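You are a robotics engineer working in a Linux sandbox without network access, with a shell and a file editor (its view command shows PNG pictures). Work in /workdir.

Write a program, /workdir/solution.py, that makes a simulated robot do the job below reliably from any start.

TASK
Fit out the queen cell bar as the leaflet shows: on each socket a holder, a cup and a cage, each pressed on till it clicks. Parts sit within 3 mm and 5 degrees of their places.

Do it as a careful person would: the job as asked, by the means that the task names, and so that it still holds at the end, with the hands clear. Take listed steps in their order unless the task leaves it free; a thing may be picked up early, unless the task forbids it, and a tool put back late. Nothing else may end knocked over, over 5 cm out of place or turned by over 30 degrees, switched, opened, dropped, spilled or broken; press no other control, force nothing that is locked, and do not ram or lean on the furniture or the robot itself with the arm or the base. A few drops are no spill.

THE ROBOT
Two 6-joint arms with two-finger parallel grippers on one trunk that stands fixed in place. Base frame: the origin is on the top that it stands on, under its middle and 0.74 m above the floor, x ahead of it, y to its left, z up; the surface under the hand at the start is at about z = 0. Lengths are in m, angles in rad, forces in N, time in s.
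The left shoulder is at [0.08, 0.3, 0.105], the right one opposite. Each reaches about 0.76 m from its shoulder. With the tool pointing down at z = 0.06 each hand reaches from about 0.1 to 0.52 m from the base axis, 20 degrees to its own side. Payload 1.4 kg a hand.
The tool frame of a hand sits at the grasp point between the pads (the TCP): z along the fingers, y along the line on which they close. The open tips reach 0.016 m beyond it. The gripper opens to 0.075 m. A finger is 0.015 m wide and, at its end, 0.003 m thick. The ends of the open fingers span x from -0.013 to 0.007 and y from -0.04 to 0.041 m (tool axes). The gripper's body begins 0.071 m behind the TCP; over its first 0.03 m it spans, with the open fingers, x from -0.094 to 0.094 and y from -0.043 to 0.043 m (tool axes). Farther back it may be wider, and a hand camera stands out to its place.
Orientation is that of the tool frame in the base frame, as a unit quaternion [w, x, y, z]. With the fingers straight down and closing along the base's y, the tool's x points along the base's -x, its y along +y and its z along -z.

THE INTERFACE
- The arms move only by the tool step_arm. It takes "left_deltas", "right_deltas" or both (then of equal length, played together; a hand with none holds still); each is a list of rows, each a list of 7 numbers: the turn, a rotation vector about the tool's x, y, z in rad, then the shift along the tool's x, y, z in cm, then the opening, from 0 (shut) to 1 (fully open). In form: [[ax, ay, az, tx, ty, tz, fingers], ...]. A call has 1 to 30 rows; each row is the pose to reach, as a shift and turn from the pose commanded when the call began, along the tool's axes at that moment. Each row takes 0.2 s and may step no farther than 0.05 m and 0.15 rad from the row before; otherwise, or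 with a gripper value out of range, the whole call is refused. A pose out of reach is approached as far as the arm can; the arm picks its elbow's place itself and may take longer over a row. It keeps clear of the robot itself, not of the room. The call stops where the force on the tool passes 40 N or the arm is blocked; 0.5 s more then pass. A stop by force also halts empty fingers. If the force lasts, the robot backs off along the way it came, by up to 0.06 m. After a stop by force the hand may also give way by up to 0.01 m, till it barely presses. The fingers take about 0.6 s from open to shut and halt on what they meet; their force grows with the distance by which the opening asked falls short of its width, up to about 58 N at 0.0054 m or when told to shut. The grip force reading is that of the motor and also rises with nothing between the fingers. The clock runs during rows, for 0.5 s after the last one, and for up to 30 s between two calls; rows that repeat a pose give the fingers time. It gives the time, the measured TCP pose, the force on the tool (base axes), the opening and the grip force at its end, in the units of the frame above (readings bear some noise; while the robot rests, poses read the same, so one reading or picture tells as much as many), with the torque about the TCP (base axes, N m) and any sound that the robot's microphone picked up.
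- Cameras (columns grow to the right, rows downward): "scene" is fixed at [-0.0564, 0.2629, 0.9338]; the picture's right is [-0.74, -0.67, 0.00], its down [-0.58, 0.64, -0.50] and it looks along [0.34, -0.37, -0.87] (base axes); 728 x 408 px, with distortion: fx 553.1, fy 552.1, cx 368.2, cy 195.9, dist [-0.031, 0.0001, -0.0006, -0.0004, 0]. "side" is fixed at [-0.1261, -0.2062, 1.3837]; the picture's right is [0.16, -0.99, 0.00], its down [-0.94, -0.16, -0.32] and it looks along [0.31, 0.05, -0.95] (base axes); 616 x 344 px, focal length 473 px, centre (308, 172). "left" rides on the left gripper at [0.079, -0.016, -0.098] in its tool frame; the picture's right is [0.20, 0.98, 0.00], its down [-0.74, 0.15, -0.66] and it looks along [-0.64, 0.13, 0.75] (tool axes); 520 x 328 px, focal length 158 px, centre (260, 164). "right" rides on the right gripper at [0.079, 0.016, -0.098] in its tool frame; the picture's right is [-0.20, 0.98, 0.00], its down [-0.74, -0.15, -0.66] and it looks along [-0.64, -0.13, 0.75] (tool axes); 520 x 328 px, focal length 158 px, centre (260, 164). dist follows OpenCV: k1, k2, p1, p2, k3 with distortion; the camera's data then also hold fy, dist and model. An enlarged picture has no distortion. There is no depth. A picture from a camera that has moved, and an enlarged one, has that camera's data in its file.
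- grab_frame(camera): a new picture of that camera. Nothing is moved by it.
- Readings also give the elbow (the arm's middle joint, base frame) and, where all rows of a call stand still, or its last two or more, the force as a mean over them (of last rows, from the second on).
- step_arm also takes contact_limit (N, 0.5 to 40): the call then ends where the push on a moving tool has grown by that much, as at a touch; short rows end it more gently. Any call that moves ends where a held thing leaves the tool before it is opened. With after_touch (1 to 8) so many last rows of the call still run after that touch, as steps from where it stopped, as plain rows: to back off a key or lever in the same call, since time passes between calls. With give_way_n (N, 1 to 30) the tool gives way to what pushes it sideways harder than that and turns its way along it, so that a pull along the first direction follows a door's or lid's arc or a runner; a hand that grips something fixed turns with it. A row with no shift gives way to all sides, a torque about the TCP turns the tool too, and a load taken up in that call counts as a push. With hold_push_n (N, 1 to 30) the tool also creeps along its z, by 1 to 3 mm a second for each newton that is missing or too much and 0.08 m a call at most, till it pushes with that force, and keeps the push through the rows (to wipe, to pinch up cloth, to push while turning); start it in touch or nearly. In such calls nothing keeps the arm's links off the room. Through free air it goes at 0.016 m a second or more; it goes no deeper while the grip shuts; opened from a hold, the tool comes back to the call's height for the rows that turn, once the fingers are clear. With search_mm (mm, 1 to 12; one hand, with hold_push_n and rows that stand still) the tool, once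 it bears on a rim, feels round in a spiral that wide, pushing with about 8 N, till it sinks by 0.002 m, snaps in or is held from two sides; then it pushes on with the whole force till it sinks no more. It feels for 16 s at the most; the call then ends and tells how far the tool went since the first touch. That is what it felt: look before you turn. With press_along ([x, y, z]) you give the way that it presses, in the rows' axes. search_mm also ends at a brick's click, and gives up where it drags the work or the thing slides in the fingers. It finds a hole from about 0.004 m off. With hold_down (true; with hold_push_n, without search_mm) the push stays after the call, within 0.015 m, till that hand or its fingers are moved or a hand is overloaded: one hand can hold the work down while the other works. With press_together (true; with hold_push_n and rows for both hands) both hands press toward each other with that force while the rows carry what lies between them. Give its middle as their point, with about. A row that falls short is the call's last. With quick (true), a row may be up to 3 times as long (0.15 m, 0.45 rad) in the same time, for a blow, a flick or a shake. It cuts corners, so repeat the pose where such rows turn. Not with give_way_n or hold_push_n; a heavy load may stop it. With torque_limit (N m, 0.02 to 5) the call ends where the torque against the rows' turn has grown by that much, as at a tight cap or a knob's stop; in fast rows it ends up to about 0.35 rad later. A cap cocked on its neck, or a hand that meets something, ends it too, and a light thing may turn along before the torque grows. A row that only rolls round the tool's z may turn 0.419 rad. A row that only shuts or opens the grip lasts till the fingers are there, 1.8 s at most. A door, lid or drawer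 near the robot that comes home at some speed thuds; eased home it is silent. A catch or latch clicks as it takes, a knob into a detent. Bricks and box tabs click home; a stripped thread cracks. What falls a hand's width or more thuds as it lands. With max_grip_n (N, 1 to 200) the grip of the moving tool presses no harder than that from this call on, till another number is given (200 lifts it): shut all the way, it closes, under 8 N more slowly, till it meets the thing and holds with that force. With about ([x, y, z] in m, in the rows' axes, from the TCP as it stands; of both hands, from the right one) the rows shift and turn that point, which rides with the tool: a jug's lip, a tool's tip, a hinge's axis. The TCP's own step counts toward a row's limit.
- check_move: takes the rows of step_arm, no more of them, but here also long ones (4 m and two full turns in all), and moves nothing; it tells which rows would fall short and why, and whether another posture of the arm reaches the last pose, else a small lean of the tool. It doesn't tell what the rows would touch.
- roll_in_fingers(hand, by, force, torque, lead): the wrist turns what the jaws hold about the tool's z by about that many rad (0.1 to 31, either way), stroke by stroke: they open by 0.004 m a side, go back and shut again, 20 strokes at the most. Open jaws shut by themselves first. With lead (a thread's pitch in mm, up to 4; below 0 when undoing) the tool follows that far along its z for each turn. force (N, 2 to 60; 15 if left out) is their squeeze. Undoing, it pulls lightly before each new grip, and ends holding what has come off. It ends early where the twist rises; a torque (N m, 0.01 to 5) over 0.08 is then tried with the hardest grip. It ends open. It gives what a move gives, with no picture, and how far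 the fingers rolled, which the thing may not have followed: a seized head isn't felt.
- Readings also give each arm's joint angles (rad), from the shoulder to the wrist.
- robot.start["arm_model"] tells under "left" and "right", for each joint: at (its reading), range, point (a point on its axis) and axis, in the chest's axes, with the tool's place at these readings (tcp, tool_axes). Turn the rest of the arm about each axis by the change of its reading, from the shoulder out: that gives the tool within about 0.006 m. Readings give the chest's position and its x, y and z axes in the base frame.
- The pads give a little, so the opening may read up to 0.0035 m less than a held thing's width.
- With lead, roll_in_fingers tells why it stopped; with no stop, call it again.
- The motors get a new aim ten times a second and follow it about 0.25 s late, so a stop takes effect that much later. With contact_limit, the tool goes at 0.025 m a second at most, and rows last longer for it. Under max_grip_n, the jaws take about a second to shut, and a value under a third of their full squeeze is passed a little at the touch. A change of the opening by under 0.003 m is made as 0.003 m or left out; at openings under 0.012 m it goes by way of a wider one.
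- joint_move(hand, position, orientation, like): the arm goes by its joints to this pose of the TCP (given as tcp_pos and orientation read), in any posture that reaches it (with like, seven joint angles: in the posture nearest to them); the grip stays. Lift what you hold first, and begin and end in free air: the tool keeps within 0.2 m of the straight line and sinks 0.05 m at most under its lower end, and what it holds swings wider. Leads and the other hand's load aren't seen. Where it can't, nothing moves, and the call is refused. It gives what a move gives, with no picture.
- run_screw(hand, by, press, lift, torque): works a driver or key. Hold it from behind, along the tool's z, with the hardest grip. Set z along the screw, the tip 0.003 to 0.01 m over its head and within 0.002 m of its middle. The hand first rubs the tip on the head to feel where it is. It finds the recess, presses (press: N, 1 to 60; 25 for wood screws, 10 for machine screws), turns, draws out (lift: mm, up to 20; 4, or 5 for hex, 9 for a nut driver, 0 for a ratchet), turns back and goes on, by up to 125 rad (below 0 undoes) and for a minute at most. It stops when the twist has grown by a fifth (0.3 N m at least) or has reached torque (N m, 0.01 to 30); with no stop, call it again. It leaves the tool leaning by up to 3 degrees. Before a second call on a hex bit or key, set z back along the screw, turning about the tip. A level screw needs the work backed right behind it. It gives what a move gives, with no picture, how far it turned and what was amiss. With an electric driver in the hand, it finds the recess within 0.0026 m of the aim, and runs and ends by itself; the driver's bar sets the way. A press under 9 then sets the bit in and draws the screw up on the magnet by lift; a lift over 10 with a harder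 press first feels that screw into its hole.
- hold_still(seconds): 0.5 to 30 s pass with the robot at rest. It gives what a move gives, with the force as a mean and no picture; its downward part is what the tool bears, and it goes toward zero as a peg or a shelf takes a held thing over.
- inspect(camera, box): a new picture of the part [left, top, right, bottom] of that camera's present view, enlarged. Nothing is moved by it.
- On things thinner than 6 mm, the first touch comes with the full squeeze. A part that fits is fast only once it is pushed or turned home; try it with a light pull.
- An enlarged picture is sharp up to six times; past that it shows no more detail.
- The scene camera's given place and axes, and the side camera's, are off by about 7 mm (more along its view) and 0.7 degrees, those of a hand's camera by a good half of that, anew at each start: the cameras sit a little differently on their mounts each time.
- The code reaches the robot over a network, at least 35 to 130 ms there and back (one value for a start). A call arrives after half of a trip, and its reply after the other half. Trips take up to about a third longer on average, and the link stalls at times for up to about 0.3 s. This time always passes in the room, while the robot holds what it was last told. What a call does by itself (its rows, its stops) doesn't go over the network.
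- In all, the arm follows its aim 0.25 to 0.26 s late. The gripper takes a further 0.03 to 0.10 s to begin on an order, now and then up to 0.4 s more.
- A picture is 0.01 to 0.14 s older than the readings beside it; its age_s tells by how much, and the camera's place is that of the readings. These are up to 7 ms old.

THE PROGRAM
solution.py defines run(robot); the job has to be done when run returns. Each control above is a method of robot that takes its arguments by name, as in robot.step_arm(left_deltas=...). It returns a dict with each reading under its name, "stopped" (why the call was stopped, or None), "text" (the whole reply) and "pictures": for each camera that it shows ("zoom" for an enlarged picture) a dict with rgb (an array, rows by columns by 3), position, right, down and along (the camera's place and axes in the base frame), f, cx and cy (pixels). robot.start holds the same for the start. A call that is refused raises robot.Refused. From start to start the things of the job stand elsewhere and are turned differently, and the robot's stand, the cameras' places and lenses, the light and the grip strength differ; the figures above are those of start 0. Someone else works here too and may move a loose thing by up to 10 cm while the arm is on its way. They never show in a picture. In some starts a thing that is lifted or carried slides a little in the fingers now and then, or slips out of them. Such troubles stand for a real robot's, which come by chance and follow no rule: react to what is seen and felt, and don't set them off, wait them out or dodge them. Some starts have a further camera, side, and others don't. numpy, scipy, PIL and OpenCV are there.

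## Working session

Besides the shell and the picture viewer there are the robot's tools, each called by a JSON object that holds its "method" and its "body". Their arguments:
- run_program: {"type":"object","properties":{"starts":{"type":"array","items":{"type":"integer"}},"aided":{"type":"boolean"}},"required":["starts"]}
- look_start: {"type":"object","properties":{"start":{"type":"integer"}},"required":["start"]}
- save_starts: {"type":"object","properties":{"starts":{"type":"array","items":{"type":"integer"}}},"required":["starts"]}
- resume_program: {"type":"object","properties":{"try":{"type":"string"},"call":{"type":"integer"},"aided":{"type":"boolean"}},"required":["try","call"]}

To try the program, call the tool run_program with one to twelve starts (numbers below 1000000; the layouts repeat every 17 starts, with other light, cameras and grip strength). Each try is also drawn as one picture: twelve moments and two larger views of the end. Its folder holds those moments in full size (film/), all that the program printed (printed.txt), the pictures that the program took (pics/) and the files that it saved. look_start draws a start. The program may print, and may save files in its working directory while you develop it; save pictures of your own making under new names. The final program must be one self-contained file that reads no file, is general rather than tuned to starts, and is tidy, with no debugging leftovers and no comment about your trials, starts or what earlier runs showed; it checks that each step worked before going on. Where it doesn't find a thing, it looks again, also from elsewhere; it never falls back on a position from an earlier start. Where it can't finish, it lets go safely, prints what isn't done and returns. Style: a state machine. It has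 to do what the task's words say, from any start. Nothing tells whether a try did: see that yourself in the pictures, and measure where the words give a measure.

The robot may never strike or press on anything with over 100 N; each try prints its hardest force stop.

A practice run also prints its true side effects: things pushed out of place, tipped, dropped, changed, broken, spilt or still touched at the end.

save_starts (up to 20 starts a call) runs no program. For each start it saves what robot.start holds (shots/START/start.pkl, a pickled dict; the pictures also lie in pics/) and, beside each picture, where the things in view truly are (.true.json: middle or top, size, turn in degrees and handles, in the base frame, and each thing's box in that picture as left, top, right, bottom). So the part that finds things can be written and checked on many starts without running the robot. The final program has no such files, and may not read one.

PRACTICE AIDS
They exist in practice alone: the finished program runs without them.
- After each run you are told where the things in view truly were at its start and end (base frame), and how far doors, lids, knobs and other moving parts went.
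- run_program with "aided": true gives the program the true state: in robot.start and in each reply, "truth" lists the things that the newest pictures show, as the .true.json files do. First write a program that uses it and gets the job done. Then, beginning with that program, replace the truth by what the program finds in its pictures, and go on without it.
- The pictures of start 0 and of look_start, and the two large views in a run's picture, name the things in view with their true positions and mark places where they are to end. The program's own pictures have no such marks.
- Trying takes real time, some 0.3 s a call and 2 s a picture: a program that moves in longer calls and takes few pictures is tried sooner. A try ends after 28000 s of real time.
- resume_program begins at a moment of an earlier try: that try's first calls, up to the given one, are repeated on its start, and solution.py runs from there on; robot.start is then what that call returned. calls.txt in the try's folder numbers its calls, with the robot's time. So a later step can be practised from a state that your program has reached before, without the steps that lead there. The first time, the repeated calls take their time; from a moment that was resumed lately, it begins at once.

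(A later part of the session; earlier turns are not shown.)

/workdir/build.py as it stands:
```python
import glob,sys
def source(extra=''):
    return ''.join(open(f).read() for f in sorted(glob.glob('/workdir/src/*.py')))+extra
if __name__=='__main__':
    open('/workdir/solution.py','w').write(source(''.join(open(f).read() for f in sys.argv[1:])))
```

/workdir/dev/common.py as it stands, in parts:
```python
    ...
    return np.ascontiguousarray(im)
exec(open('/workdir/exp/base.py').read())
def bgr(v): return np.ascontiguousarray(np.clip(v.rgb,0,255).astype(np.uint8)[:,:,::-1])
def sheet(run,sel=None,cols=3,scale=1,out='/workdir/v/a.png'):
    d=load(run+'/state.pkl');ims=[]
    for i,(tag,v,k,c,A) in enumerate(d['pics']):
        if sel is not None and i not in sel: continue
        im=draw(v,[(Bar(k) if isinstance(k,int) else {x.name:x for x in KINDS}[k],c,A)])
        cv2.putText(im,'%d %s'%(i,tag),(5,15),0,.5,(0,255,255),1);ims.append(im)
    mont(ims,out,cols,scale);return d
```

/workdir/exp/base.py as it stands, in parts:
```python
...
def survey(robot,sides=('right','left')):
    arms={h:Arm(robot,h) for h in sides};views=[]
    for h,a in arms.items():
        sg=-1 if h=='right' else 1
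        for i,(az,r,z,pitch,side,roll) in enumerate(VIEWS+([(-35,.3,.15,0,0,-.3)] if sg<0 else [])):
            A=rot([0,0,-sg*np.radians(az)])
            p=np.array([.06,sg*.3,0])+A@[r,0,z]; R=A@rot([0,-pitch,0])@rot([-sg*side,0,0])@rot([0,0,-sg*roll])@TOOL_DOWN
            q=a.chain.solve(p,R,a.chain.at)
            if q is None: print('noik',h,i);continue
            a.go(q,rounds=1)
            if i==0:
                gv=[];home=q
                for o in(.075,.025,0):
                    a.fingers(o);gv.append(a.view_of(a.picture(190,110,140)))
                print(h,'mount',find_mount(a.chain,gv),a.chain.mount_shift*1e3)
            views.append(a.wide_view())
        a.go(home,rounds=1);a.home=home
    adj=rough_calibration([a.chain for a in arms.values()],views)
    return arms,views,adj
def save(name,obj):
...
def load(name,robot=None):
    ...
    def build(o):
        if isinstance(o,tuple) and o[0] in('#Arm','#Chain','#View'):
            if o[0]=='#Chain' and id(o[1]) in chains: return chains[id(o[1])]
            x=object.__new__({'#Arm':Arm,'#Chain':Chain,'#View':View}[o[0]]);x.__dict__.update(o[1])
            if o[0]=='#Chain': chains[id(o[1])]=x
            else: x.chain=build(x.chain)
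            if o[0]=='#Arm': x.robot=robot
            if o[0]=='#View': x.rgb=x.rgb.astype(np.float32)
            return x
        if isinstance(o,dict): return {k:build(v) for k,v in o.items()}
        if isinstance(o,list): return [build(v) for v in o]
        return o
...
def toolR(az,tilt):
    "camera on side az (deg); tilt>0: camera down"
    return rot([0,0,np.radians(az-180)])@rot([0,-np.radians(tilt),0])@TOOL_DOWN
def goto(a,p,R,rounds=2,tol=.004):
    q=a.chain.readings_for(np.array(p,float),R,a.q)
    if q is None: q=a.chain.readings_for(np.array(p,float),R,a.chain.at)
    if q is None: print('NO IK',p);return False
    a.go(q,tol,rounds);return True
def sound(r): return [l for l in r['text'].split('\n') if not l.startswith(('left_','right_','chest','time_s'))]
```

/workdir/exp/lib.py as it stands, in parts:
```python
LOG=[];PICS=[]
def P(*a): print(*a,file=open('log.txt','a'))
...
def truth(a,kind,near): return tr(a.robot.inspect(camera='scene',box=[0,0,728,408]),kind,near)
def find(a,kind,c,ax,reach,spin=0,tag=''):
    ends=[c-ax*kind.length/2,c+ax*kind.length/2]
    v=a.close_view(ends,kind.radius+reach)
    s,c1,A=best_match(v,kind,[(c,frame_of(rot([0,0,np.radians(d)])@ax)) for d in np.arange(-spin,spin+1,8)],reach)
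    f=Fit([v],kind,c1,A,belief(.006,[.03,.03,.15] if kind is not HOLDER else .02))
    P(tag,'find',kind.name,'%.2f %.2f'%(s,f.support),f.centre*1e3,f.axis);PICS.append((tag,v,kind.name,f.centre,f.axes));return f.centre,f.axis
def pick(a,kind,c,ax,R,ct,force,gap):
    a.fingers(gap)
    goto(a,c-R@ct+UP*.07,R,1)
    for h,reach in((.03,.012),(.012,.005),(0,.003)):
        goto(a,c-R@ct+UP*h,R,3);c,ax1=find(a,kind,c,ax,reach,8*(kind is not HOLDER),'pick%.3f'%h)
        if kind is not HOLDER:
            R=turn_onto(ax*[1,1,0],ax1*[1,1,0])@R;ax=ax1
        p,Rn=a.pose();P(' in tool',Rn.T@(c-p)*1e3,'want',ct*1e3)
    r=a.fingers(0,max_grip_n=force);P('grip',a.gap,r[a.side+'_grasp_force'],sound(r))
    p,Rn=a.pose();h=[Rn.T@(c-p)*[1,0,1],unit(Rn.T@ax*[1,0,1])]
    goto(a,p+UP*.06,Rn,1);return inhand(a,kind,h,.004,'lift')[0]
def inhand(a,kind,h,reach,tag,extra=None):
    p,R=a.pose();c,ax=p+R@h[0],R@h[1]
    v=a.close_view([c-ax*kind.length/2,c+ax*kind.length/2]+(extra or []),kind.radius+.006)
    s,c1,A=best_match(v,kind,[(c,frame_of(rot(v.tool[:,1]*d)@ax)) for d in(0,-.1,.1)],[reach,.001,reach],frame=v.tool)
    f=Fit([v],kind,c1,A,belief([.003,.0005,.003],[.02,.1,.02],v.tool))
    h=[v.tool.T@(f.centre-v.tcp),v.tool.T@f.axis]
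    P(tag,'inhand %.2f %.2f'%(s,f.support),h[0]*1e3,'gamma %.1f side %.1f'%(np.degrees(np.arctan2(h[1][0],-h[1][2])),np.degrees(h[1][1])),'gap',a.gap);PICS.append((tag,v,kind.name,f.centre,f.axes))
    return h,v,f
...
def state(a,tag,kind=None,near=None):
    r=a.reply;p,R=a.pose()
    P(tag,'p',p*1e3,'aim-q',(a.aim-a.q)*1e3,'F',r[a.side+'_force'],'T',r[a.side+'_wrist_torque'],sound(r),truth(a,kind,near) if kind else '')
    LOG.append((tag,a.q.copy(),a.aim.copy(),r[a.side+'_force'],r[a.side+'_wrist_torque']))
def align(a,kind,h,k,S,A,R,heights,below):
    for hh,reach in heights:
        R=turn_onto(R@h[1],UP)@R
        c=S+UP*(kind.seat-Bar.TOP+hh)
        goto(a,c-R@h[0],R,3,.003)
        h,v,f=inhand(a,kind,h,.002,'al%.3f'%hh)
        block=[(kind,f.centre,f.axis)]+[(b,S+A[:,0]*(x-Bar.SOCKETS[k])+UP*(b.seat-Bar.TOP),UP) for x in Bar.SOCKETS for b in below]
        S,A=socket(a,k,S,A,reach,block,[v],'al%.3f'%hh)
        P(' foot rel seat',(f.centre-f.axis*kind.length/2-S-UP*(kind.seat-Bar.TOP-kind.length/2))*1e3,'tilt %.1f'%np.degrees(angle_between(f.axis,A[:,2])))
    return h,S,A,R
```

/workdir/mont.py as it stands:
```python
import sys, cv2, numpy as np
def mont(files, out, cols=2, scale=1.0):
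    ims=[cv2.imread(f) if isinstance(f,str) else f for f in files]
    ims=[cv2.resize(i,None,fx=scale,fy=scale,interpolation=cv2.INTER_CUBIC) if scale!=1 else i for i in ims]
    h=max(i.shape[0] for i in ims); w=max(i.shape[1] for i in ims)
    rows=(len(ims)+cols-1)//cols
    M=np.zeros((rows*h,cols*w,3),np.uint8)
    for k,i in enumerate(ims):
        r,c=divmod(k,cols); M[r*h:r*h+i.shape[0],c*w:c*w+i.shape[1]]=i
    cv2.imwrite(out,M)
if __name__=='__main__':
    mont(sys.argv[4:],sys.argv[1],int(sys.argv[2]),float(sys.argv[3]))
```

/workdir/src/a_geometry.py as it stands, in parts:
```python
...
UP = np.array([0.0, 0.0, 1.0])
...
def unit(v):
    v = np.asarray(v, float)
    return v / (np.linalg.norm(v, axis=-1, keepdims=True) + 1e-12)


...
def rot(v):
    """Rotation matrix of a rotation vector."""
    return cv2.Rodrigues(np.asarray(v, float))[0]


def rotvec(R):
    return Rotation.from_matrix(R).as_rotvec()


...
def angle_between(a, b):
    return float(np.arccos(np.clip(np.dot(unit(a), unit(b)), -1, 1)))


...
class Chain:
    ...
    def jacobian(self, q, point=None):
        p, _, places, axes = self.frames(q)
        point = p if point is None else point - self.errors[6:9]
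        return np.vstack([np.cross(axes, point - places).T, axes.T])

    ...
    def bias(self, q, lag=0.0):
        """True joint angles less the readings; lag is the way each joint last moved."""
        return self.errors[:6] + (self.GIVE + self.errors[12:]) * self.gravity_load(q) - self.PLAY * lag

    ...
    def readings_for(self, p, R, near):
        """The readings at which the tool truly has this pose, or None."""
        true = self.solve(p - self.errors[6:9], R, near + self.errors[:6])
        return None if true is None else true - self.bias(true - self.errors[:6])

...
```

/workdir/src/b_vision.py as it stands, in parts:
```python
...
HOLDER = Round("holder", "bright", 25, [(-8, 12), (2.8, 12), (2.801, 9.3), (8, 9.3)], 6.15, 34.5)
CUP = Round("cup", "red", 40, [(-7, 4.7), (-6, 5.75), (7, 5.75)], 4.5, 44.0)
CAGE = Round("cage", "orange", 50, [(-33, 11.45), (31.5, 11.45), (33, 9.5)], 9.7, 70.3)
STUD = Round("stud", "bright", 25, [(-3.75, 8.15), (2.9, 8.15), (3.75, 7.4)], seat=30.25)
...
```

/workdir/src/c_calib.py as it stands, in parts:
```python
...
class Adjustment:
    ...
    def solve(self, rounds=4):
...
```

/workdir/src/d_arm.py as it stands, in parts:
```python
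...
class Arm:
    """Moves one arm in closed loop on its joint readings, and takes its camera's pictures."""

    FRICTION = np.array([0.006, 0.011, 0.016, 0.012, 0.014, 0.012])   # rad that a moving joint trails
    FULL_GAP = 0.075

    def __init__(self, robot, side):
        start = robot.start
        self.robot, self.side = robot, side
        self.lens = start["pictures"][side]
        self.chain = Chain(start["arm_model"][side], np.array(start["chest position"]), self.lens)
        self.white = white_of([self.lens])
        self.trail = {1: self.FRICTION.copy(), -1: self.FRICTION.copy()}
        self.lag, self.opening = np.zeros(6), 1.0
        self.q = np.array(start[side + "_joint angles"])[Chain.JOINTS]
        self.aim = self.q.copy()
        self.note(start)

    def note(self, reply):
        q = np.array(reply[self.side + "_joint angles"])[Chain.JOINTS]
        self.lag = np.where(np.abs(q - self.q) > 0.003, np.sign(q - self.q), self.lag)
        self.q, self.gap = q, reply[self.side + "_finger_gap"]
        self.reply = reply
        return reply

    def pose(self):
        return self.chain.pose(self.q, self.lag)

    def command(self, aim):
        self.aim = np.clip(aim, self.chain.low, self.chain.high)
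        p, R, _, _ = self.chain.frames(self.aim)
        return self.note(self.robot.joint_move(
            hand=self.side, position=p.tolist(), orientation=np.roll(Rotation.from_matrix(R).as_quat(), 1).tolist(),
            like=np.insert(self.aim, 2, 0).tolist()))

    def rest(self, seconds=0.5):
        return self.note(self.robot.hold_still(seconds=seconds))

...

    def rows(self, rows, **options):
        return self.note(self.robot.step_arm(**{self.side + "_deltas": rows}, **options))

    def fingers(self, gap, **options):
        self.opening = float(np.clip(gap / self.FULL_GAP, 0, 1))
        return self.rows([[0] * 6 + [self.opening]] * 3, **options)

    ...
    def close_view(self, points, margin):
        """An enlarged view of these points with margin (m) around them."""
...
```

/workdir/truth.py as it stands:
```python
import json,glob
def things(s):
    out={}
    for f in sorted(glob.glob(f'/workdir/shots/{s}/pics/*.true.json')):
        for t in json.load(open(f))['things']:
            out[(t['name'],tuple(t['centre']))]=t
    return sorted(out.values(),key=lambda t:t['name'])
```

View /workdir/v/a.png

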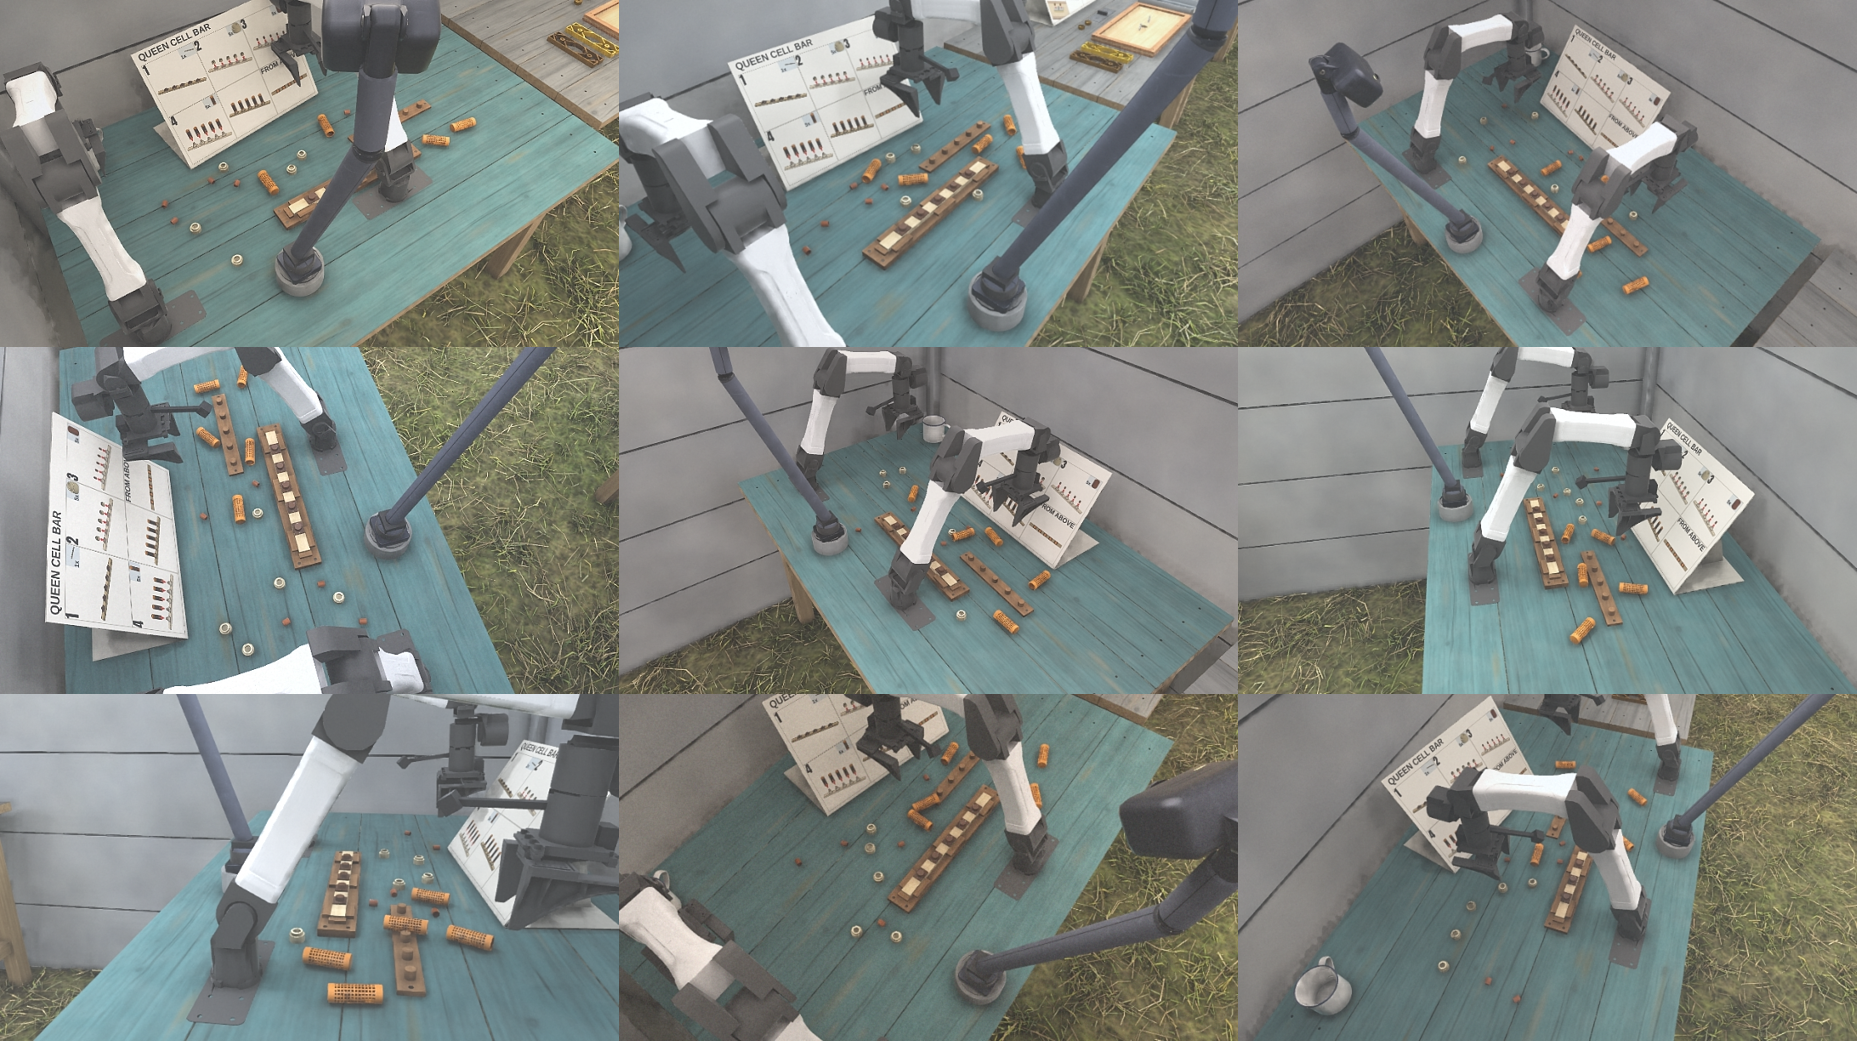

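```bash
cd /workdir; python3 - <<'EOF'
s=open('src/d_arm.py').read()
a=s.index('    def go(');b=s.index('    def rows(')
s=s[:a]+'''    def shift(self, change):
        """Turn the joints by change, leading each by what friction makes it trail."""
        way, goal = np.sign(change), self.q + change
        lead = np.where(way > 0, self.trail[1], -self.trail[-1])
        self.command(np.where(way != 0, goal + lead, self.q + 0.6 * (self.aim - self.q)))
        self.rest()
        for sign in (1, -1):
            behind = sign * (self.aim - self.q)
            learn = (way == sign) & (np.abs(behind - self.FRICTION) < 0.015)
            self.trail[sign] += 0.5 * learn * (behind - self.trail[sign])

    def go(self, goal):
        self.shift(np.where(np.abs(goal - self.q) > 0.003, goal - self.q, 0.0))

    def place(self, point, target, R, sideways=0.002, upward=0.002, turn=0.02, rounds=3):
        """Bring a point of the tool frame to target, within these tolerances.

        A joint that moves ends a little off, so only those move that are worth it.
        """
        weight = 1 / np.array([sideways, sideways, upward, turn, turn, turn])
        for left in range(rounds, -1, -1):
            p, now = self.pose()
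            miss = weight * np.r_[target - p - now @ point, rotvec(R @ now.T)]
            if not left or max(np.hypot(*miss[:2]), np.abs(miss[2:]).max()) < 1:
                break
            goal = self.chain.readings_for(target - R @ point, R, self.q)
            if goal is not None and np.abs(goal - self.q).max() > 0.06:
                self.go(goal)
                continue
            J = weight[:, None] * self.chain.jacobian(self.q + self.chain.bias(self.q), p + now @ point)
            options = []
            for moving in np.ndindex((2,) * 6):
                A = J * moving
                change = np.linalg.solve(A.T @ A + 20 * np.eye(6), A.T @ miss) * moving
                options.append((((A @ change - miss) ** 2).sum() + ((0.002 * A) ** 2).sum(), change))
            change = min(options, key=lambda option: option[0])[1]
            if not change.any():
                break
            self.shift(np.clip(change, -0.08, 0.08))
        return np.linalg.norm(miss[:3] / weight[:3])

    def push(self, point, goal, force):
        """Aim at the joint angles goal, and beyond them so far that the point pushes with force."""
        p, R = self.pose()
        torque = self.chain.jacobian(self.q + self.chain.bias(self.q), p + R @ point)[:3].T @ force
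        self.command(goal + torque / self.STIFFNESS)
        self.rest()

'''+s[b:]
s=s.replace("    FULL_GAP = 0.075\n","    STIFFNESS = np.array([80.0, 80.0, 80.0, 10.0, 10.0, 10.0])        # N m per rad\n    FULL_GAP = 0.075\n")
s=s.replace("        self.reply = reply\n","        self.reply = reply\n        self.clicks += reply[\"text\"].count(\"snap\") + reply[\"text\"].count(\"click\")\n")
s=s.replace("self.lag, self.opening = np.zeros(6), 1.0","self.lag, self.opening, self.clicks = np.zeros(6), 1.0, 0")
open('src/d_arm.py','w').write(s)
s=open('exp/base.py').read()
s=s.replace("a.go(q,rounds=1)","a.go(q)").replace("a.go(home,rounds=1)","a.go(home)")
s=s.replace("a.go(q,tol,rounds);return True","a.go(q)\n    if rounds>1: a.place(np.zeros(3),np.array(p,float),R,rounds=rounds-1)\n    return True")
s=s.replace("x.robot=robot","x.robot=robot;x.clicks=0")
s=s.replace("if not l.startswith(('left_','right_','chest','time_s'))","if not l.startswith(('left','right','chest','time_s'))")
open('exp/base.py','w').write(s)
s=open('exp/lib.py').read()
s=s.replace("goto(a,c-R@ct+UP*h,R,3);c,ax1","a.place(ct,c+UP*h,R,.0015,.001 if h==0 else .002,rounds=4);c,ax1")
s=s.replace("        goto(a,c-R@h[0],R,3,.003)\n","        a.place(h[0]-h[1]*kind.length/2,c-UP*kind.length/2,R,.0005 if hh<.012 else .002,.0015,.015,5)\n")
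s=s.replace("if kind is not HOLDER:\n            R=turn","if abs(ax[2])<.5:\n            R=turn").replace("8*(kind is not HOLDER)","8*(abs(ax[2])<.5)").replace("if kind is not HOLDER else .02","if abs(ax[2])<.5 else .02")
s+='''
def lower(a,point,most,lagmax=.003,tag=''):
    p,R=a.pose();x=p+R@point;q0=a.q.copy()
    J=a.chain.jacobian(q0+a.chain.bias(q0),x);dq=np.linalg.solve(J,[0,0,-1,0,0,0])
    way=np.sign(dq)*(np.abs(dq)>.3);lead=np.where(way>0,a.trail[1],-a.trail[-1])*np.abs(way)
    for dz in np.arange(.002,most,.002):
        a.command(q0+dq*dz+lead);a.rest();p,R=a.pose();m=p+R@point-x
        P(tag,'lower %.0f'%(dz*1e3),m*1e3,a.reply[a.side+'_force'],a.clicks)
        if m[2]+dz>lagmax: return True
    return False
def press(a,kind,point,true,forces):
    p,R=a.pose();x=p+R@point;c0=a.clicks
    for F in forces:
        p,Rn=a.pose();z=(p+Rn@point)[2]
        goal=a.chain.readings_for(np.r_[x[:2],z]-R@point,R,a.q)
        dq=np.linalg.solve(a.chain.jacobian(a.q),[0,0,-1,0,0,0]);way=np.sign(dq)*(np.abs(dq)>.3)*[0,1,1,0,0,0]
        a.push(point,goal+way*Arm.FRICTION,-UP*F);p,Rn=a.pose()
        P('F',F,(p+Rn@point-x)*1e3,np.degrees(rotvec(Rn@R.T)),a.reply[a.side+'_force'],a.clicks-c0,truth(a,kind,true))
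        if a.clicks>c0 and F>=20: break
    a.command(a.q);a.rest()
def insert(a,kind,h,k,S,A,R,below,true,entry):
    goto(a,S+UP*(kind.seat+.05)-R@h[0],R,1)
    h,S,A,R=align(a,kind,h,k,S,A,R,[(.025,.008),(entry+.006,.003),(entry+.002,.002),(entry+.002,.002)],below)
    P('hover',truth(a,kind,true));foot=h[0]-h[1]*kind.length/2
    lower(a,foot,.016);P('lowered',truth(a,kind,true))
    press(a,kind,foot,true,[4,7,10,13,16,20,24,28,32]);inhand(a,kind,h,.005,'pressed')
    a.fingers(2*kind.radius+.012);p,R=a.pose();goto(a,p+UP*.05,R,1);P('released',truth(a,kind,true))
    PICS.append(('end',a.close_view(S+UP*.02,.04),k,S,A));return S,A
def standup(a,kind,h,spot,R,true):
    foot=h[0]-h[1]*kind.length/2;spot=np.array(spot)
    goto(a,spot+UP*.09-R@foot,R,1);h=inhand(a,kind,h,.003,'turned')[0];foot=h[0]-h[1]*kind.length/2
    P('tilt',np.degrees(angle_between(R@h[1],UP)))
    a.place(foot,spot+UP*.03,R);a.place(foot,spot+UP*.006,R);lower(a,foot,.02);a.command(a.q)
    P('down',truth(a,kind,true));p,R=a.pose();c=p+R@h[0]
    a.fingers(2*kind.radius+.016);P('open',truth(a,kind,true));goto(a,p+UP*.02,R,1);goto(a,p+UP*.09,R,1);P('left',truth(a,kind,true));return c
'''
open('exp/lib.py','w').write(s)
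EOF
cat > exp/e4.py <<'EOF'
def run(robot):
    d=load('/workdir/runs/008_start0/state.pkl',robot);a=d['arms']['right']
    try:
        h=pick(a,HOLDER,np.array([.305,-.027,.006]),UP,toolR(200,0),np.array([0,0,.0105]),30,.042)
        S,A=np.array([.225,-.1774,.0225]),rot([0,0,np.pi/2])
        S,A=insert(a,HOLDER,h,2,S,A,toolR(180,0),[STUD],np.array([.235,-.18,.04]),.0075)
        c,ax=np.array([.395,-.277,.005]),unit([-.66,.75,0]);R=toolR(131.4,43)
        goto(a,[.35,-.25,.12],toolR(160,10),1)
        ct=R.T@(-ax*.0035+UP*.0045)+[.007,0,.0165]
        h=pick(a,CUP,c,ax,R,ct,12,.03)
        goto(a,[.3,-.5,.13],toolR(100,0),1)
        c=standup(a,CUP,h,[.28,-.6,0],toolR(45,-41),np.array([.29,-.6,0]))
        goto(a,[.28,-.58,.12],toolR(126,0),1)
        h=pick(a,CUP,c,UP,toolR(126,0),np.array([0,0,.0165]),15,.03)
        goto(a,[.28,-.4,.13],toolR(160,0),1)
        S,A=insert(a,CUP,h,2,S,A,toolR(180,0),[STUD,HOLDER],np.array([.235,-.18,.05]),.0055)
        goto(a,[.28,-.2,.13],toolR(190,0),1)
        c,ax=np.array([.31,-.212,.01]),unit([.96,.29,0])
        h=pick(a,CAGE,c,ax,toolR(196.8,0),np.array([0,0,.009]),20,.042)
        goto(a,[.28,-.45,.13],toolR(200,0),1);R=toolR(216,0);c=np.array([.28,-.6,.0115])
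        goto(a,c+UP*.07-R@h[0],R,1);a.place(h[0],c+UP*.006,R);lower(a,h[0],.02);a.command(a.q);p,R=a.pose();c,ax=p+R@h[0],unit(R@h[1]*[1,1,0])
        a.fingers(.04);goto(a,p+UP*.09,R,1);P('laid',truth(a,CAGE,c));a.rest(3);P('laid',truth(a,CAGE,c))
        goto(a,[.28,-.6,.14],toolR(126,0),1)
        R=toolR(np.degrees(np.arctan2(ax[1],ax[0])),45);ct=R.T@(-ax*.012+UP*.007)+[.007,0,.0165]
        h=pick(a,CAGE,c,ax,R,ct,20,.042)
        goto(a,[.28,-.6,.15],toolR(40,0),1)
        c=standup(a,CAGE,h,[.28,-.6,0],toolR(45,-45),np.array([.29,-.6,0.03]))
        goto(a,[.28,-.58,.17],toolR(126,0),1)
        h=pick(a,CAGE,c,UP,toolR(126,0),np.array([0,0,.025]),25,.042)
        goto(a,[.28,-.4,.17],toolR(160,0),1)
        S,A=insert(a,CAGE,h,2,S,A,toolR(180,0),[STUD,HOLDER],np.array([.235,-.18,.07]),.0052)
    finally: save('state.pkl',dict(arms=d['arms'],pics=PICS,log=LOG))
EOF
python3 build.py exp/base.py exp/lib.py exp/e4.py; python3 -c "import solution"
```

```text
(no output)
```

{"method": "resume_program", "body": {"try": "008_start0", "call": 192, "aided": true}}

```text
start 0: the program ran to its end; ended at 541 s after 428 calls; force stops 0; side effects: none; picture: runs/011_start0/film.png
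truly, at the start (base frame, m): cup holder middle [0.316, -0.032, 0.008], turned -165.0 degrees; queen cell cup middle [0.212, 0.136, 0.006], turned 10.0 degrees; cell cage middle [0.324, 0.038, 0.012], turned 161.0 degrees; cup holder middle [0.432, -0.169, 0.008], turned 177.0 degrees; queen cell cup middle [0.26, 0.051, 0.006], turned -66.0 degrees; cell cage middle [0.207, -0.55, 0.012], turned -149.0 degrees; cup holder middle [0.367, 0.173, 0.008], turned -149.0 degrees; queen cell cup middle [0.462, -0.306, 0.006], turned -175.0 degrees; cell cage middle [0.319, -0.215, 0.012], turned 107.0 degrees; cup holder middle [0.465, 0.058, 0.008], turned -5.0 degrees; queen cell cup middle [0.397, 0.068, 0.006], turned 55.0 degrees; cell cage middle [0.429, -0.091, 0.012], turned 141.0 degrees; cup holder middle [0.548, 0.096, 0.008], turned 151.0 degrees; queen cell cup middle [0.406, -0.282, 0.006], turned -50.0 degrees; cell cage middle [0.429, -0.427, 0.012], turned -33.0 degrees; leaflet middle [0.612, -0.244, 0.133], turned -97.0 degrees
truly, at the end (base frame, m): cup holder middle [0.235, -0.18, 0.035], turned 173.0 degrees; queen cell cup middle [0.212, 0.136, 0.006], turned 10.0 degrees; cell cage middle [0.324, 0.038, 0.012], turned 161.0 degrees; cup holder middle [0.432, -0.169, 0.008], turned 177.0 degrees; queen cell cup middle [0.26, 0.051, 0.006], turned -66.0 degrees; cell cage middle [0.207, -0.55, 0.012], turned -149.0 degrees; cup holder middle [0.367, 0.173, 0.008], turned -149.0 degrees; cell cage middle [0.311, -0.609, 0.012], turned -104.0 degrees; cup holder middle [0.465, 0.058, 0.008], turned -5.0 degrees; queen cell cup middle [0.397, 0.068, 0.006], turned 55.0 degrees; cell cage middle [0.429, -0.091, 0.012], turned 141.0 degrees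; cup holder middle [0.548, 0.096, 0.008], turned 151.0 degrees; queen cell cup middle [0.235, -0.179, 0.045], turned -96.0 degrees; cell cage middle [0.429, -0.427, 0.012], turned -33.0 degrees; cell bar middle [0.235, -0.179, 0.024], turned -90.0 degrees; leaflet middle [0.612, -0.244, 0.133], turned -97.0 degrees
NO IK [ 0.27 -0.61  0.11]
NO IK [ 0.27 -0.61  0.11]
NO IK [0.28, -0.6, 0.14]
NO IK [ 0.28 -0.61  0.15]
NO IK [ 0.28 -0.61  0.08]
NO IK [ 0.28 -0.61  0.15]
NO IK [0.28, -0.58, 0.17]
```

```bash
cd /workdir; sed 's/array(//g; s/  */ /g' runs/011_start0/log.txt | cut -c1-170
```

```text
pick0.030 find holder 0.86 0.77 [305.59 -27.34 3. ] [-0. -0.01 1. ]
 in tool [-1.48 -0.25 44.66] want [ 0. 0. 10.5]
pick0.012 find holder 0.82 0.83 [305.63 -26.94 2.95] [ 0. -0.01 1. ]
 in tool [ 0.77 0.54 23.89] want [ 0. 0. 10.5]
pick0.000 find holder 0.81 0.84 [305.37 -26.68 2.74] [-0. -0.01 1. ]
 in tool [-0.11 0.29 14.37] want [ 0. 0. 10.5]
grip 0.0226 27.9 []
lift inhand 0.63 0.68 [-0.19 -0.71 14.95] gamma -0.6 side -0.3 gap 0.0226
al0.025 inhand 0.60 0.72 [ 0.04 -0.59 14.48] gamma -0.5 side -0.1 gap 0.0226
al0.025 bar 0.77 1.00 [ 225.27 -176.5 22.86] [ 0.39 -0.04 0.31]
 foot rel seat [-0.7 -1.4 25.99] tilt 0.4
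al0.013 inhand 0.56 0.69 [ 0.12 -0.58 14.33] gamma -0.5 side -0.1 gap 0.0226
al0.013 bar 0.73 0.99 [ 224.95 -176.21 22.26] [ 0.04 -0.24 0.03]
 foot rel seat [-0.5 -0.94 13.02] tilt 0.8
al0.009 inhand 0.61 0.72 [ 0.15 -0.58 14.3 ] gamma -0.4 side -0.0 gap 0.0226
al0.009 bar 0.74 1.00 [ 225.19 -176.43 23.1 ] [ 0.07 -0.16 0.04]
 foot rel seat [-0.68 -0.06 9.37] tilt 1.5
al0.009 inhand 0.59 0.70 [ 0.17 -0.58 14.28] gamma -0.4 side -0.1 gap 0.0226
al0.009 bar 0.70 1.00 [ 225.41 -176.69 22.28] [-0.18 0.07 0.04]
 foot rel seat [-0.53 0.29 10.42] tilt 1.0
hover ([ 233., -179., 47.]), 1)
 lower 2 [ 0.27 -0.03 -1.22] [0.2, -0.7, 2.2] 0
 lower 4 [ 0.85 0.08 -3.06] [0.4, -0.5, 2.9] 0
 lower 6 [ 0.74 0.34 -4.83] [0.0, 0.2, 4.1] 0
 lower 8 [ 0.72 0.24 -5.71] [0.7, 0.3, 4.9] 0
 lower 10 [ 1.04 -0.23 -6.53] [0.6, 0.8, 5.4] 0
lowered ([ 234., -180., 41.]), 3)
F 4 [ 0.42 -0.42 -0.45] [-0.13 -0.01 -0.06] [0.4, -0.1, 4.9] 0 ([ 234., -180., 41.]), 3)
F 7 [-0.21 -1.01 -1.37] [-0.28 0.03 -0. ] [1.2, -0.1, 8.2] 0 ([ 234., -180., 40.]), 3)
F 10 [ 0.64 -0.73 -2.05] [-0.21 -0.09 -0.06] [0.7, 0.2, 11.5] 0 ([ 234., -180., 39.]), 3)
F 13 [ 0.79 -0.86 -3.36] [-0.32 -0.02 -0.06] [0.7, -0.2, 14.0] 0 ([ 234., -180., 38.]), 3)
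F 16 [ 0.44 -1.54 -6.21] [-0.32 -0.02 -0.17] [0.8, 1.1, 17.4] 1 ([ 234., -180., 35.]), 3)
F 20 [ 0.23 -0.87 -6.48] [-0.29 -0.07 -0.11] [1.3, -0.5, 23.2] 1 ([ 234., -180., 35.]), 3)
pressed inhand 0.61 0.68 [ 0.05 -0.64 14.36] gamma 2.4 side 0.5 gap 0.0226
released ([ 234., -179., 36.]), 2)
pick0.030 find cup 0.80 0.95 [ 396.09 -275.74 6.29] [-0.65 0.76 0. ]
 in tool [19.65 2.47 35.64] want [ 1.37 -0. 15.6 ]
pick0.012 find cup 0.67 0.93 [ 395.98 -274.95 4.63] [-0.65 0.76 0. ]
 in tool [11.69 -1.07 25.49] want [ 1.37 -0. 15.6 ]
pick0.000 find cup 0.63 0.94 [ 395.96 -275.59 3.78] [-0.65 0.76 -0. ]
 in tool [ 1.6 -0.56 15.58] want [ 1.37 -0. 15.6 ]
grip 0.0111 18.5 []
lift inhand 0.40 1.00 [ 1.58 0.07 15.28] gamma 45.6 side 0.5 gap 0.0111
turned inhand 0.67 0.92 [ 1.02 -0.01 17.36] gamma 46.6 side -0.4 gap 0.0111
tilt 5.646910976515761
 lower 2 [ 0.15 -0.41 -0.21] [-0.3, -0.1, 2.4] 1
 lower 4 [-0.55 -0.48 -1.91] [0.2, 0.1, 3.3] 1
 lower 6 [ 0.07 -0.11 -3.77] [-1.2, 0.0, 4.8] 1
 lower 8 [ 0.07 -0.11 -3.77] [0.2, 0.0, 5.3] 1
down ([ 287., -602., 10.]), 4)
open ([ 287., -602., 7.]), 0)
left ([ 287., -602., 7.]), 0)
pick0.030 find cup 0.78 0.77 [ 277.25 -599.18 8.52] [0.01 0.01 1. ]
 in tool [ 1.37 -2.58 48.21] want [ 0. 0. 16.5]
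pick0.012 find cup 0.59 0.74 [ 277.4 -599.66 6.91] [0.01 0.01 1. ]
 in tool [-2.04 -0.97 30.44] want [ 0. 0. 16.5]
pick0.000 find cup 0.48 0.66 [ 278.23 -599.41 6. ] [0. 0. 1.]
 in tool [-1.57 -0.07 17.41] want [ 0. 0. 16.5]
grip 0.0111 15.7 []
lift inhand 0.68 1.00 [-1.96 0.07 17.71] gamma -0.5 side 0.1 gap 0.0111
al0.025 inhand 0.45 0.83 [-1.97 0.05 17.68] gamma 0.1 side 0.6 gap 0.0111
al0.025 bar 0.80 0.99 [ 224.39 -175.87 22.47] [ 0.13 0.17 -0.04]
 foot rel seat [ 1.57 -1.22 24.41] tilt 0.9
al0.011 inhand 0.43 1.00 [-1.06 0.19 16.43] gamma 1.5 side 0.2 gap 0.0111
al0.011 bar 0.73 0.97 [ 224.07 -176.47 22.67] [-0.01 0.13 0.04]
 foot rel seat [-0.39 0.94 12.13] tilt 1.6
al0.007 inhand 0.28 0.63 [-1.73 0.17 15.95] gamma 11.3 side 0.6 gap 0.0111
al0.007 bar 0.67 1.00 [ 226.12 -176.89 21.77] [-0.04 -0.23 -0.17]
 foot rel seat [-1.46 -0.04 7.8 ] tilt 9.1
al0.007 inhand 0.32 0.58 [-2.91 -0.22 16.32] gamma 4.8 side 0.3 gap 0.0111
al0.007 bar 0.76 0.98 [ 225.26 -176.98 22.24] [0.13 0.23 0.02]
 foot rel seat [-0.71 -0.21 7.47] tilt 6.9
hover ([ 236., -180., 47.]), 6)
 lower 2 [-0.22 0.64 -0.92] [0.3, 0.1, 5.1] 1
 lower 4 [-0.43 0.74 -1.37] [1.2, 0.3, 6.9] 1
 lower 6 [-0.68 1.07 -1.37] [1.5, 0.2, 8.4] 1
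lowered ([ 235., -180., 46.]), 6)
F 4 [-0.25 -0.78 -0.35] [-0.1 0.07 -0.1 ] [0.0, 0.1, 8.4] 0 ([ 235., -180., 46.]), 6)
F 7 [-0.03 -0.9 -0.69] [-0.2 0.02 -0.04] [0.0, 0.0, 9.3] 0 ([ 235., -180., 46.]), 6)
F 10 [ 0.66 -1. -0.85] [-0.15 -0.08 -0.15] [0.5, 0.0, 12.0] 0 ([ 235., -180., 46.]), 6)
F 13 [ 0.48 -1.06 -2.08] [-0.28 -0.08 -0.01] [2.2, 1.4, 15.0] 0 ([ 235., -180., 46.]), 5)
F 16 [ 0.82 -1.33 -3.08] [-0.23 -0.16 -0.13] [0.9, 1.2, 16.8] 1 ([ 235., -180., 45.]), 3)
F 20 [ 0.48 -1.47 -3.99] [-0.39 -0.11 0.01] [1.6, 0.8, 22.5] 1 ([ 235., -180., 45.]), 3)
pressed inhand 0.30 0.40 [-5.99 -0.18 16.37] gamma 11.6 side 0.8 gap 0.0112
released ([ 235., -180., 45.]), 0)
pick0.030 find cage 0.85 0.98 [ 310.12 -211.67 8.81] [0.96 0.29 0. ]
 in tool [ 0.09 0.12 40.3 ] want [0. 0. 9.]
pick0.012 find cage 0.68 0.96 [ 310.29 -211.61 8.13] [0.96 0.29 0.01]
 in tool [ 0.77 0.47 22.37] want [0. 0. 9.]
pick0.000 find cage 0.61 0.92 [ 310.39 -211.38 7.89] [0.96 0.29 0. ]
 in tool [-0.18 0.05 10. ] want [0. 0. 9.]
grip 0.0221 15.8 []
lift inhand 0.64 0.87 [ 0.78 -0.11 9.27] gamma -89.8 side 0.2 gap 0.0221
 lower 2 [ 0.46 -1.59 -1.45] [0.0, 0.6, 2.2] 2
 lower 4 [ 0.19 -1.3 -1.93] [-0.8, -0.1, 1.8] 2
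 lower 6 [ 0.48 -1.61 -2.89] [0.5, -0.3, 2.4] 2
laid ([ 285., -603., 12.]), 90)
laid ([ 285., -603., 12.]), 90)
pick0.030 find cage 0.83 1.00 [ 276.13 -602.34 8.71] [ 0.81 0.59 -0.02]
 in tool [15.96 -1.86 47.74] want [-6.44 0. 20.04]
pick0.012 find cage 0.74 0.97 [ 275.44 -603.09 8.39] [ 0.81 0.59 -0.02]
 in tool [ 0.12 -0.19 31.09] want [-6.44 0. 20.04]
pick0.000 find cage 0.66 0.90 [ 275.17 -603.48 8.55] [ 0.81 0.59 -0.02]
 in tool [-8.29 0.48 22.7 ] want [-6.44 0. 20.04]
grip 0.0218 17.6 []
lift inhand 0.34 0.48 [-10.77 -0.93 22.13] gamma 47.0 side 0.2 gap 0.0218
turned inhand 0.75 1.00 [-10.18 -0.3 22.24] gamma 45.8 side -0.8 gap 0.0218
tilt 1.1612198305722545
 lower 2 [ 0.43 0.49 -1.13] [0.0, 0.1, 2.3] 2
 lower 4 [ 0.43 0.44 -1.72] [0.0, -0.2, 1.9] 2
 lower 6 [ 0.79 -0.95 -2.51] [0.2, 0.6, 3.0] 2
down ([ 287., -602., 41.]), 2)
open ([ 287., -603., 33.]), 0)
left ([ 287., -603., 33.]), 0)
pick0.030 find cage 0.25 0.14 [ 280.23 -603.64 35.13] [-0.01 -0. 1. ]
 in tool [-4.79 -4.62 53.17] want [ 0. 0. 25.]
pick0.012 find cage 0.16 0.12 [ 280.83 -603.21 36.02] [0.02 0.01 1. ]
 in tool [-0.91 -0.63 36.72] want [ 0. 0. 25.]
pick0.000 find cage 0.13 0.10 [ 279.76 -602.71 39.31] [0. 0. 1.]
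 in tool [-0.05 -0.04 22.34] want [ 0. 0. 25.]
grip 0.0 21.3 []
lift inhand -0.01 0.00 [-2.61 -0.41 18.97] gamma 5.7 side -0.1 gap 0.0
al0.025 inhand 0.03 0.06 [-3.6 -0.27 18.59] gamma 6.4 side -0.5 gap 0.0
al0.025 bar 0.79 1.00 [ 223.92 -177.81 22.53] [ 0.01 -0.65 0.04]
 foot rel seat [ 2.27 0.12 26.02] tilt 0.3
al0.011 inhand -0.01 0.00 [-4.25 -0.03 18.33] gamma 6.4 side -0.5 gap 0.0
al0.011 bar 0.76 1.00 [ 224.5 -178.09 22.41] [-0.04 -0.02 -0.01]
 foot rel seat [-0.23 0. 11.53] tilt 0.8
al0.007 inhand -0.00 0.00 [-4.68 -0.28 18. ] gamma 6.3 side -0.5 gap 0.0
al0.007 bar 0.77 1.00 [ 223.81 -178.1 22.53] [-0.03 0.04 0.05]
 foot rel seat [ 0.97 -0.09 7.96] tilt 1.6
al0.007 inhand -0.01 0.04 [-3.49 0.04 18.35] gamma 0.4 side -0.7 gap 0.0
al0.007 bar 0.76 1.00 [ 223.7 -178.17 22.37] [-0.04 0.05 0.02]
 foot rel seat [-3.77 0.28 7.48] tilt 7.5
hover ([429., -91., 12.]), 90)
 lower 2 [ 0.3 0.7 -2.35] [0.5, 0.3, 3.1] 2
 lower 4 [ 0.92 1.05 -3.3 ] [1.0, -1.4, 2.9] 2
 lower 6 [-0.02 0.52 -5.75] [-0.1, -0.4, 2.0] 2
 lower 8 [ 0.49 0.81 -7.13] [-0.4, 0.6, 3.2] 2
 lower 10 [ 0.78 0.97 -9.66] [-0.1, 0.8, 2.8] 2
 lower 12 [ -0.11 0.48 -11.74] [0.4, 0.6, 3.5] 2
 lower 14 [ 0.2 0.65 -13.65] [0.4, -0.5, 2.6] 2
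lowered ([429., -91., 12.]), 90)
F 4 [-0.84 -1.9 -4.3 ] [-0.39 0.23 -0.09] [-0.7, 0.4, 3.3] 0 ([429., -91., 12.]), 90)
F 7 [ 1.75 -0.47 -9.27] [-0.32 -0.17 -0.07] [0.7, 0.4, 5.7] 0 ([429., -91., 12.]), 90)
F 10 [ 2.2 -1.17 -10.24] [-0.45 -0.18 -0.17] [1.4, 0.5, 12.2] 0 ([429., -91., 12.]), 90)
F 13 [ 3.03 -1.2 -10.07] [-0.44 -0.43 -0.16] [3.5, 1.7, 17.0] 0 ([429., -91., 12.]), 90)
F 16 [ 3.22 -1.1 -10.38] [-0.41 -0.48 -0.16] [3.6, 1.1, 19.9] 0 ([429., -91., 12.]), 90)
F 20 [ 2.72 -1.37 -11.16] [-0.49 -0.33 -0.16] [1.4, 0.8, 24.5] 0 ([429., -91., 12.]), 90)
F 24 [ 1.57 -1.81 -12.2 ] [-0.62 -0.21 -0.04] [1.7, 0.9, 26.9] 0 ([429., -91., 12.]), 90)
F 28 [ 1.79 -2.14 -13.11] [-0.65 -0.16 -0.15] [0.3, -0.1, 29.8] 0 ([429., -91., 12.]), 90)
F 32 [ 1.49 -2.27 -14.98] [-0.82 -0.12 -0.14] [0.8, 1.4, 33.4] 0 ([429., -91., 12.]), 90)
pressed inhand 0.03 0.16 [-4.49 0.27 16.84] gamma 4.3 side -0.5 gap 0.0
released ([429., -91., 12.]), 90)
```

```bash
cd /workdir/dev; python3 -c "
from common import *
d=sheet('../runs/011_start0',[2,3,10,11,12,13,16,17,18,21,22,25,27,29,31,32,35,36,39,40,41],3,1.15)
"
```

```text
(no output)
```

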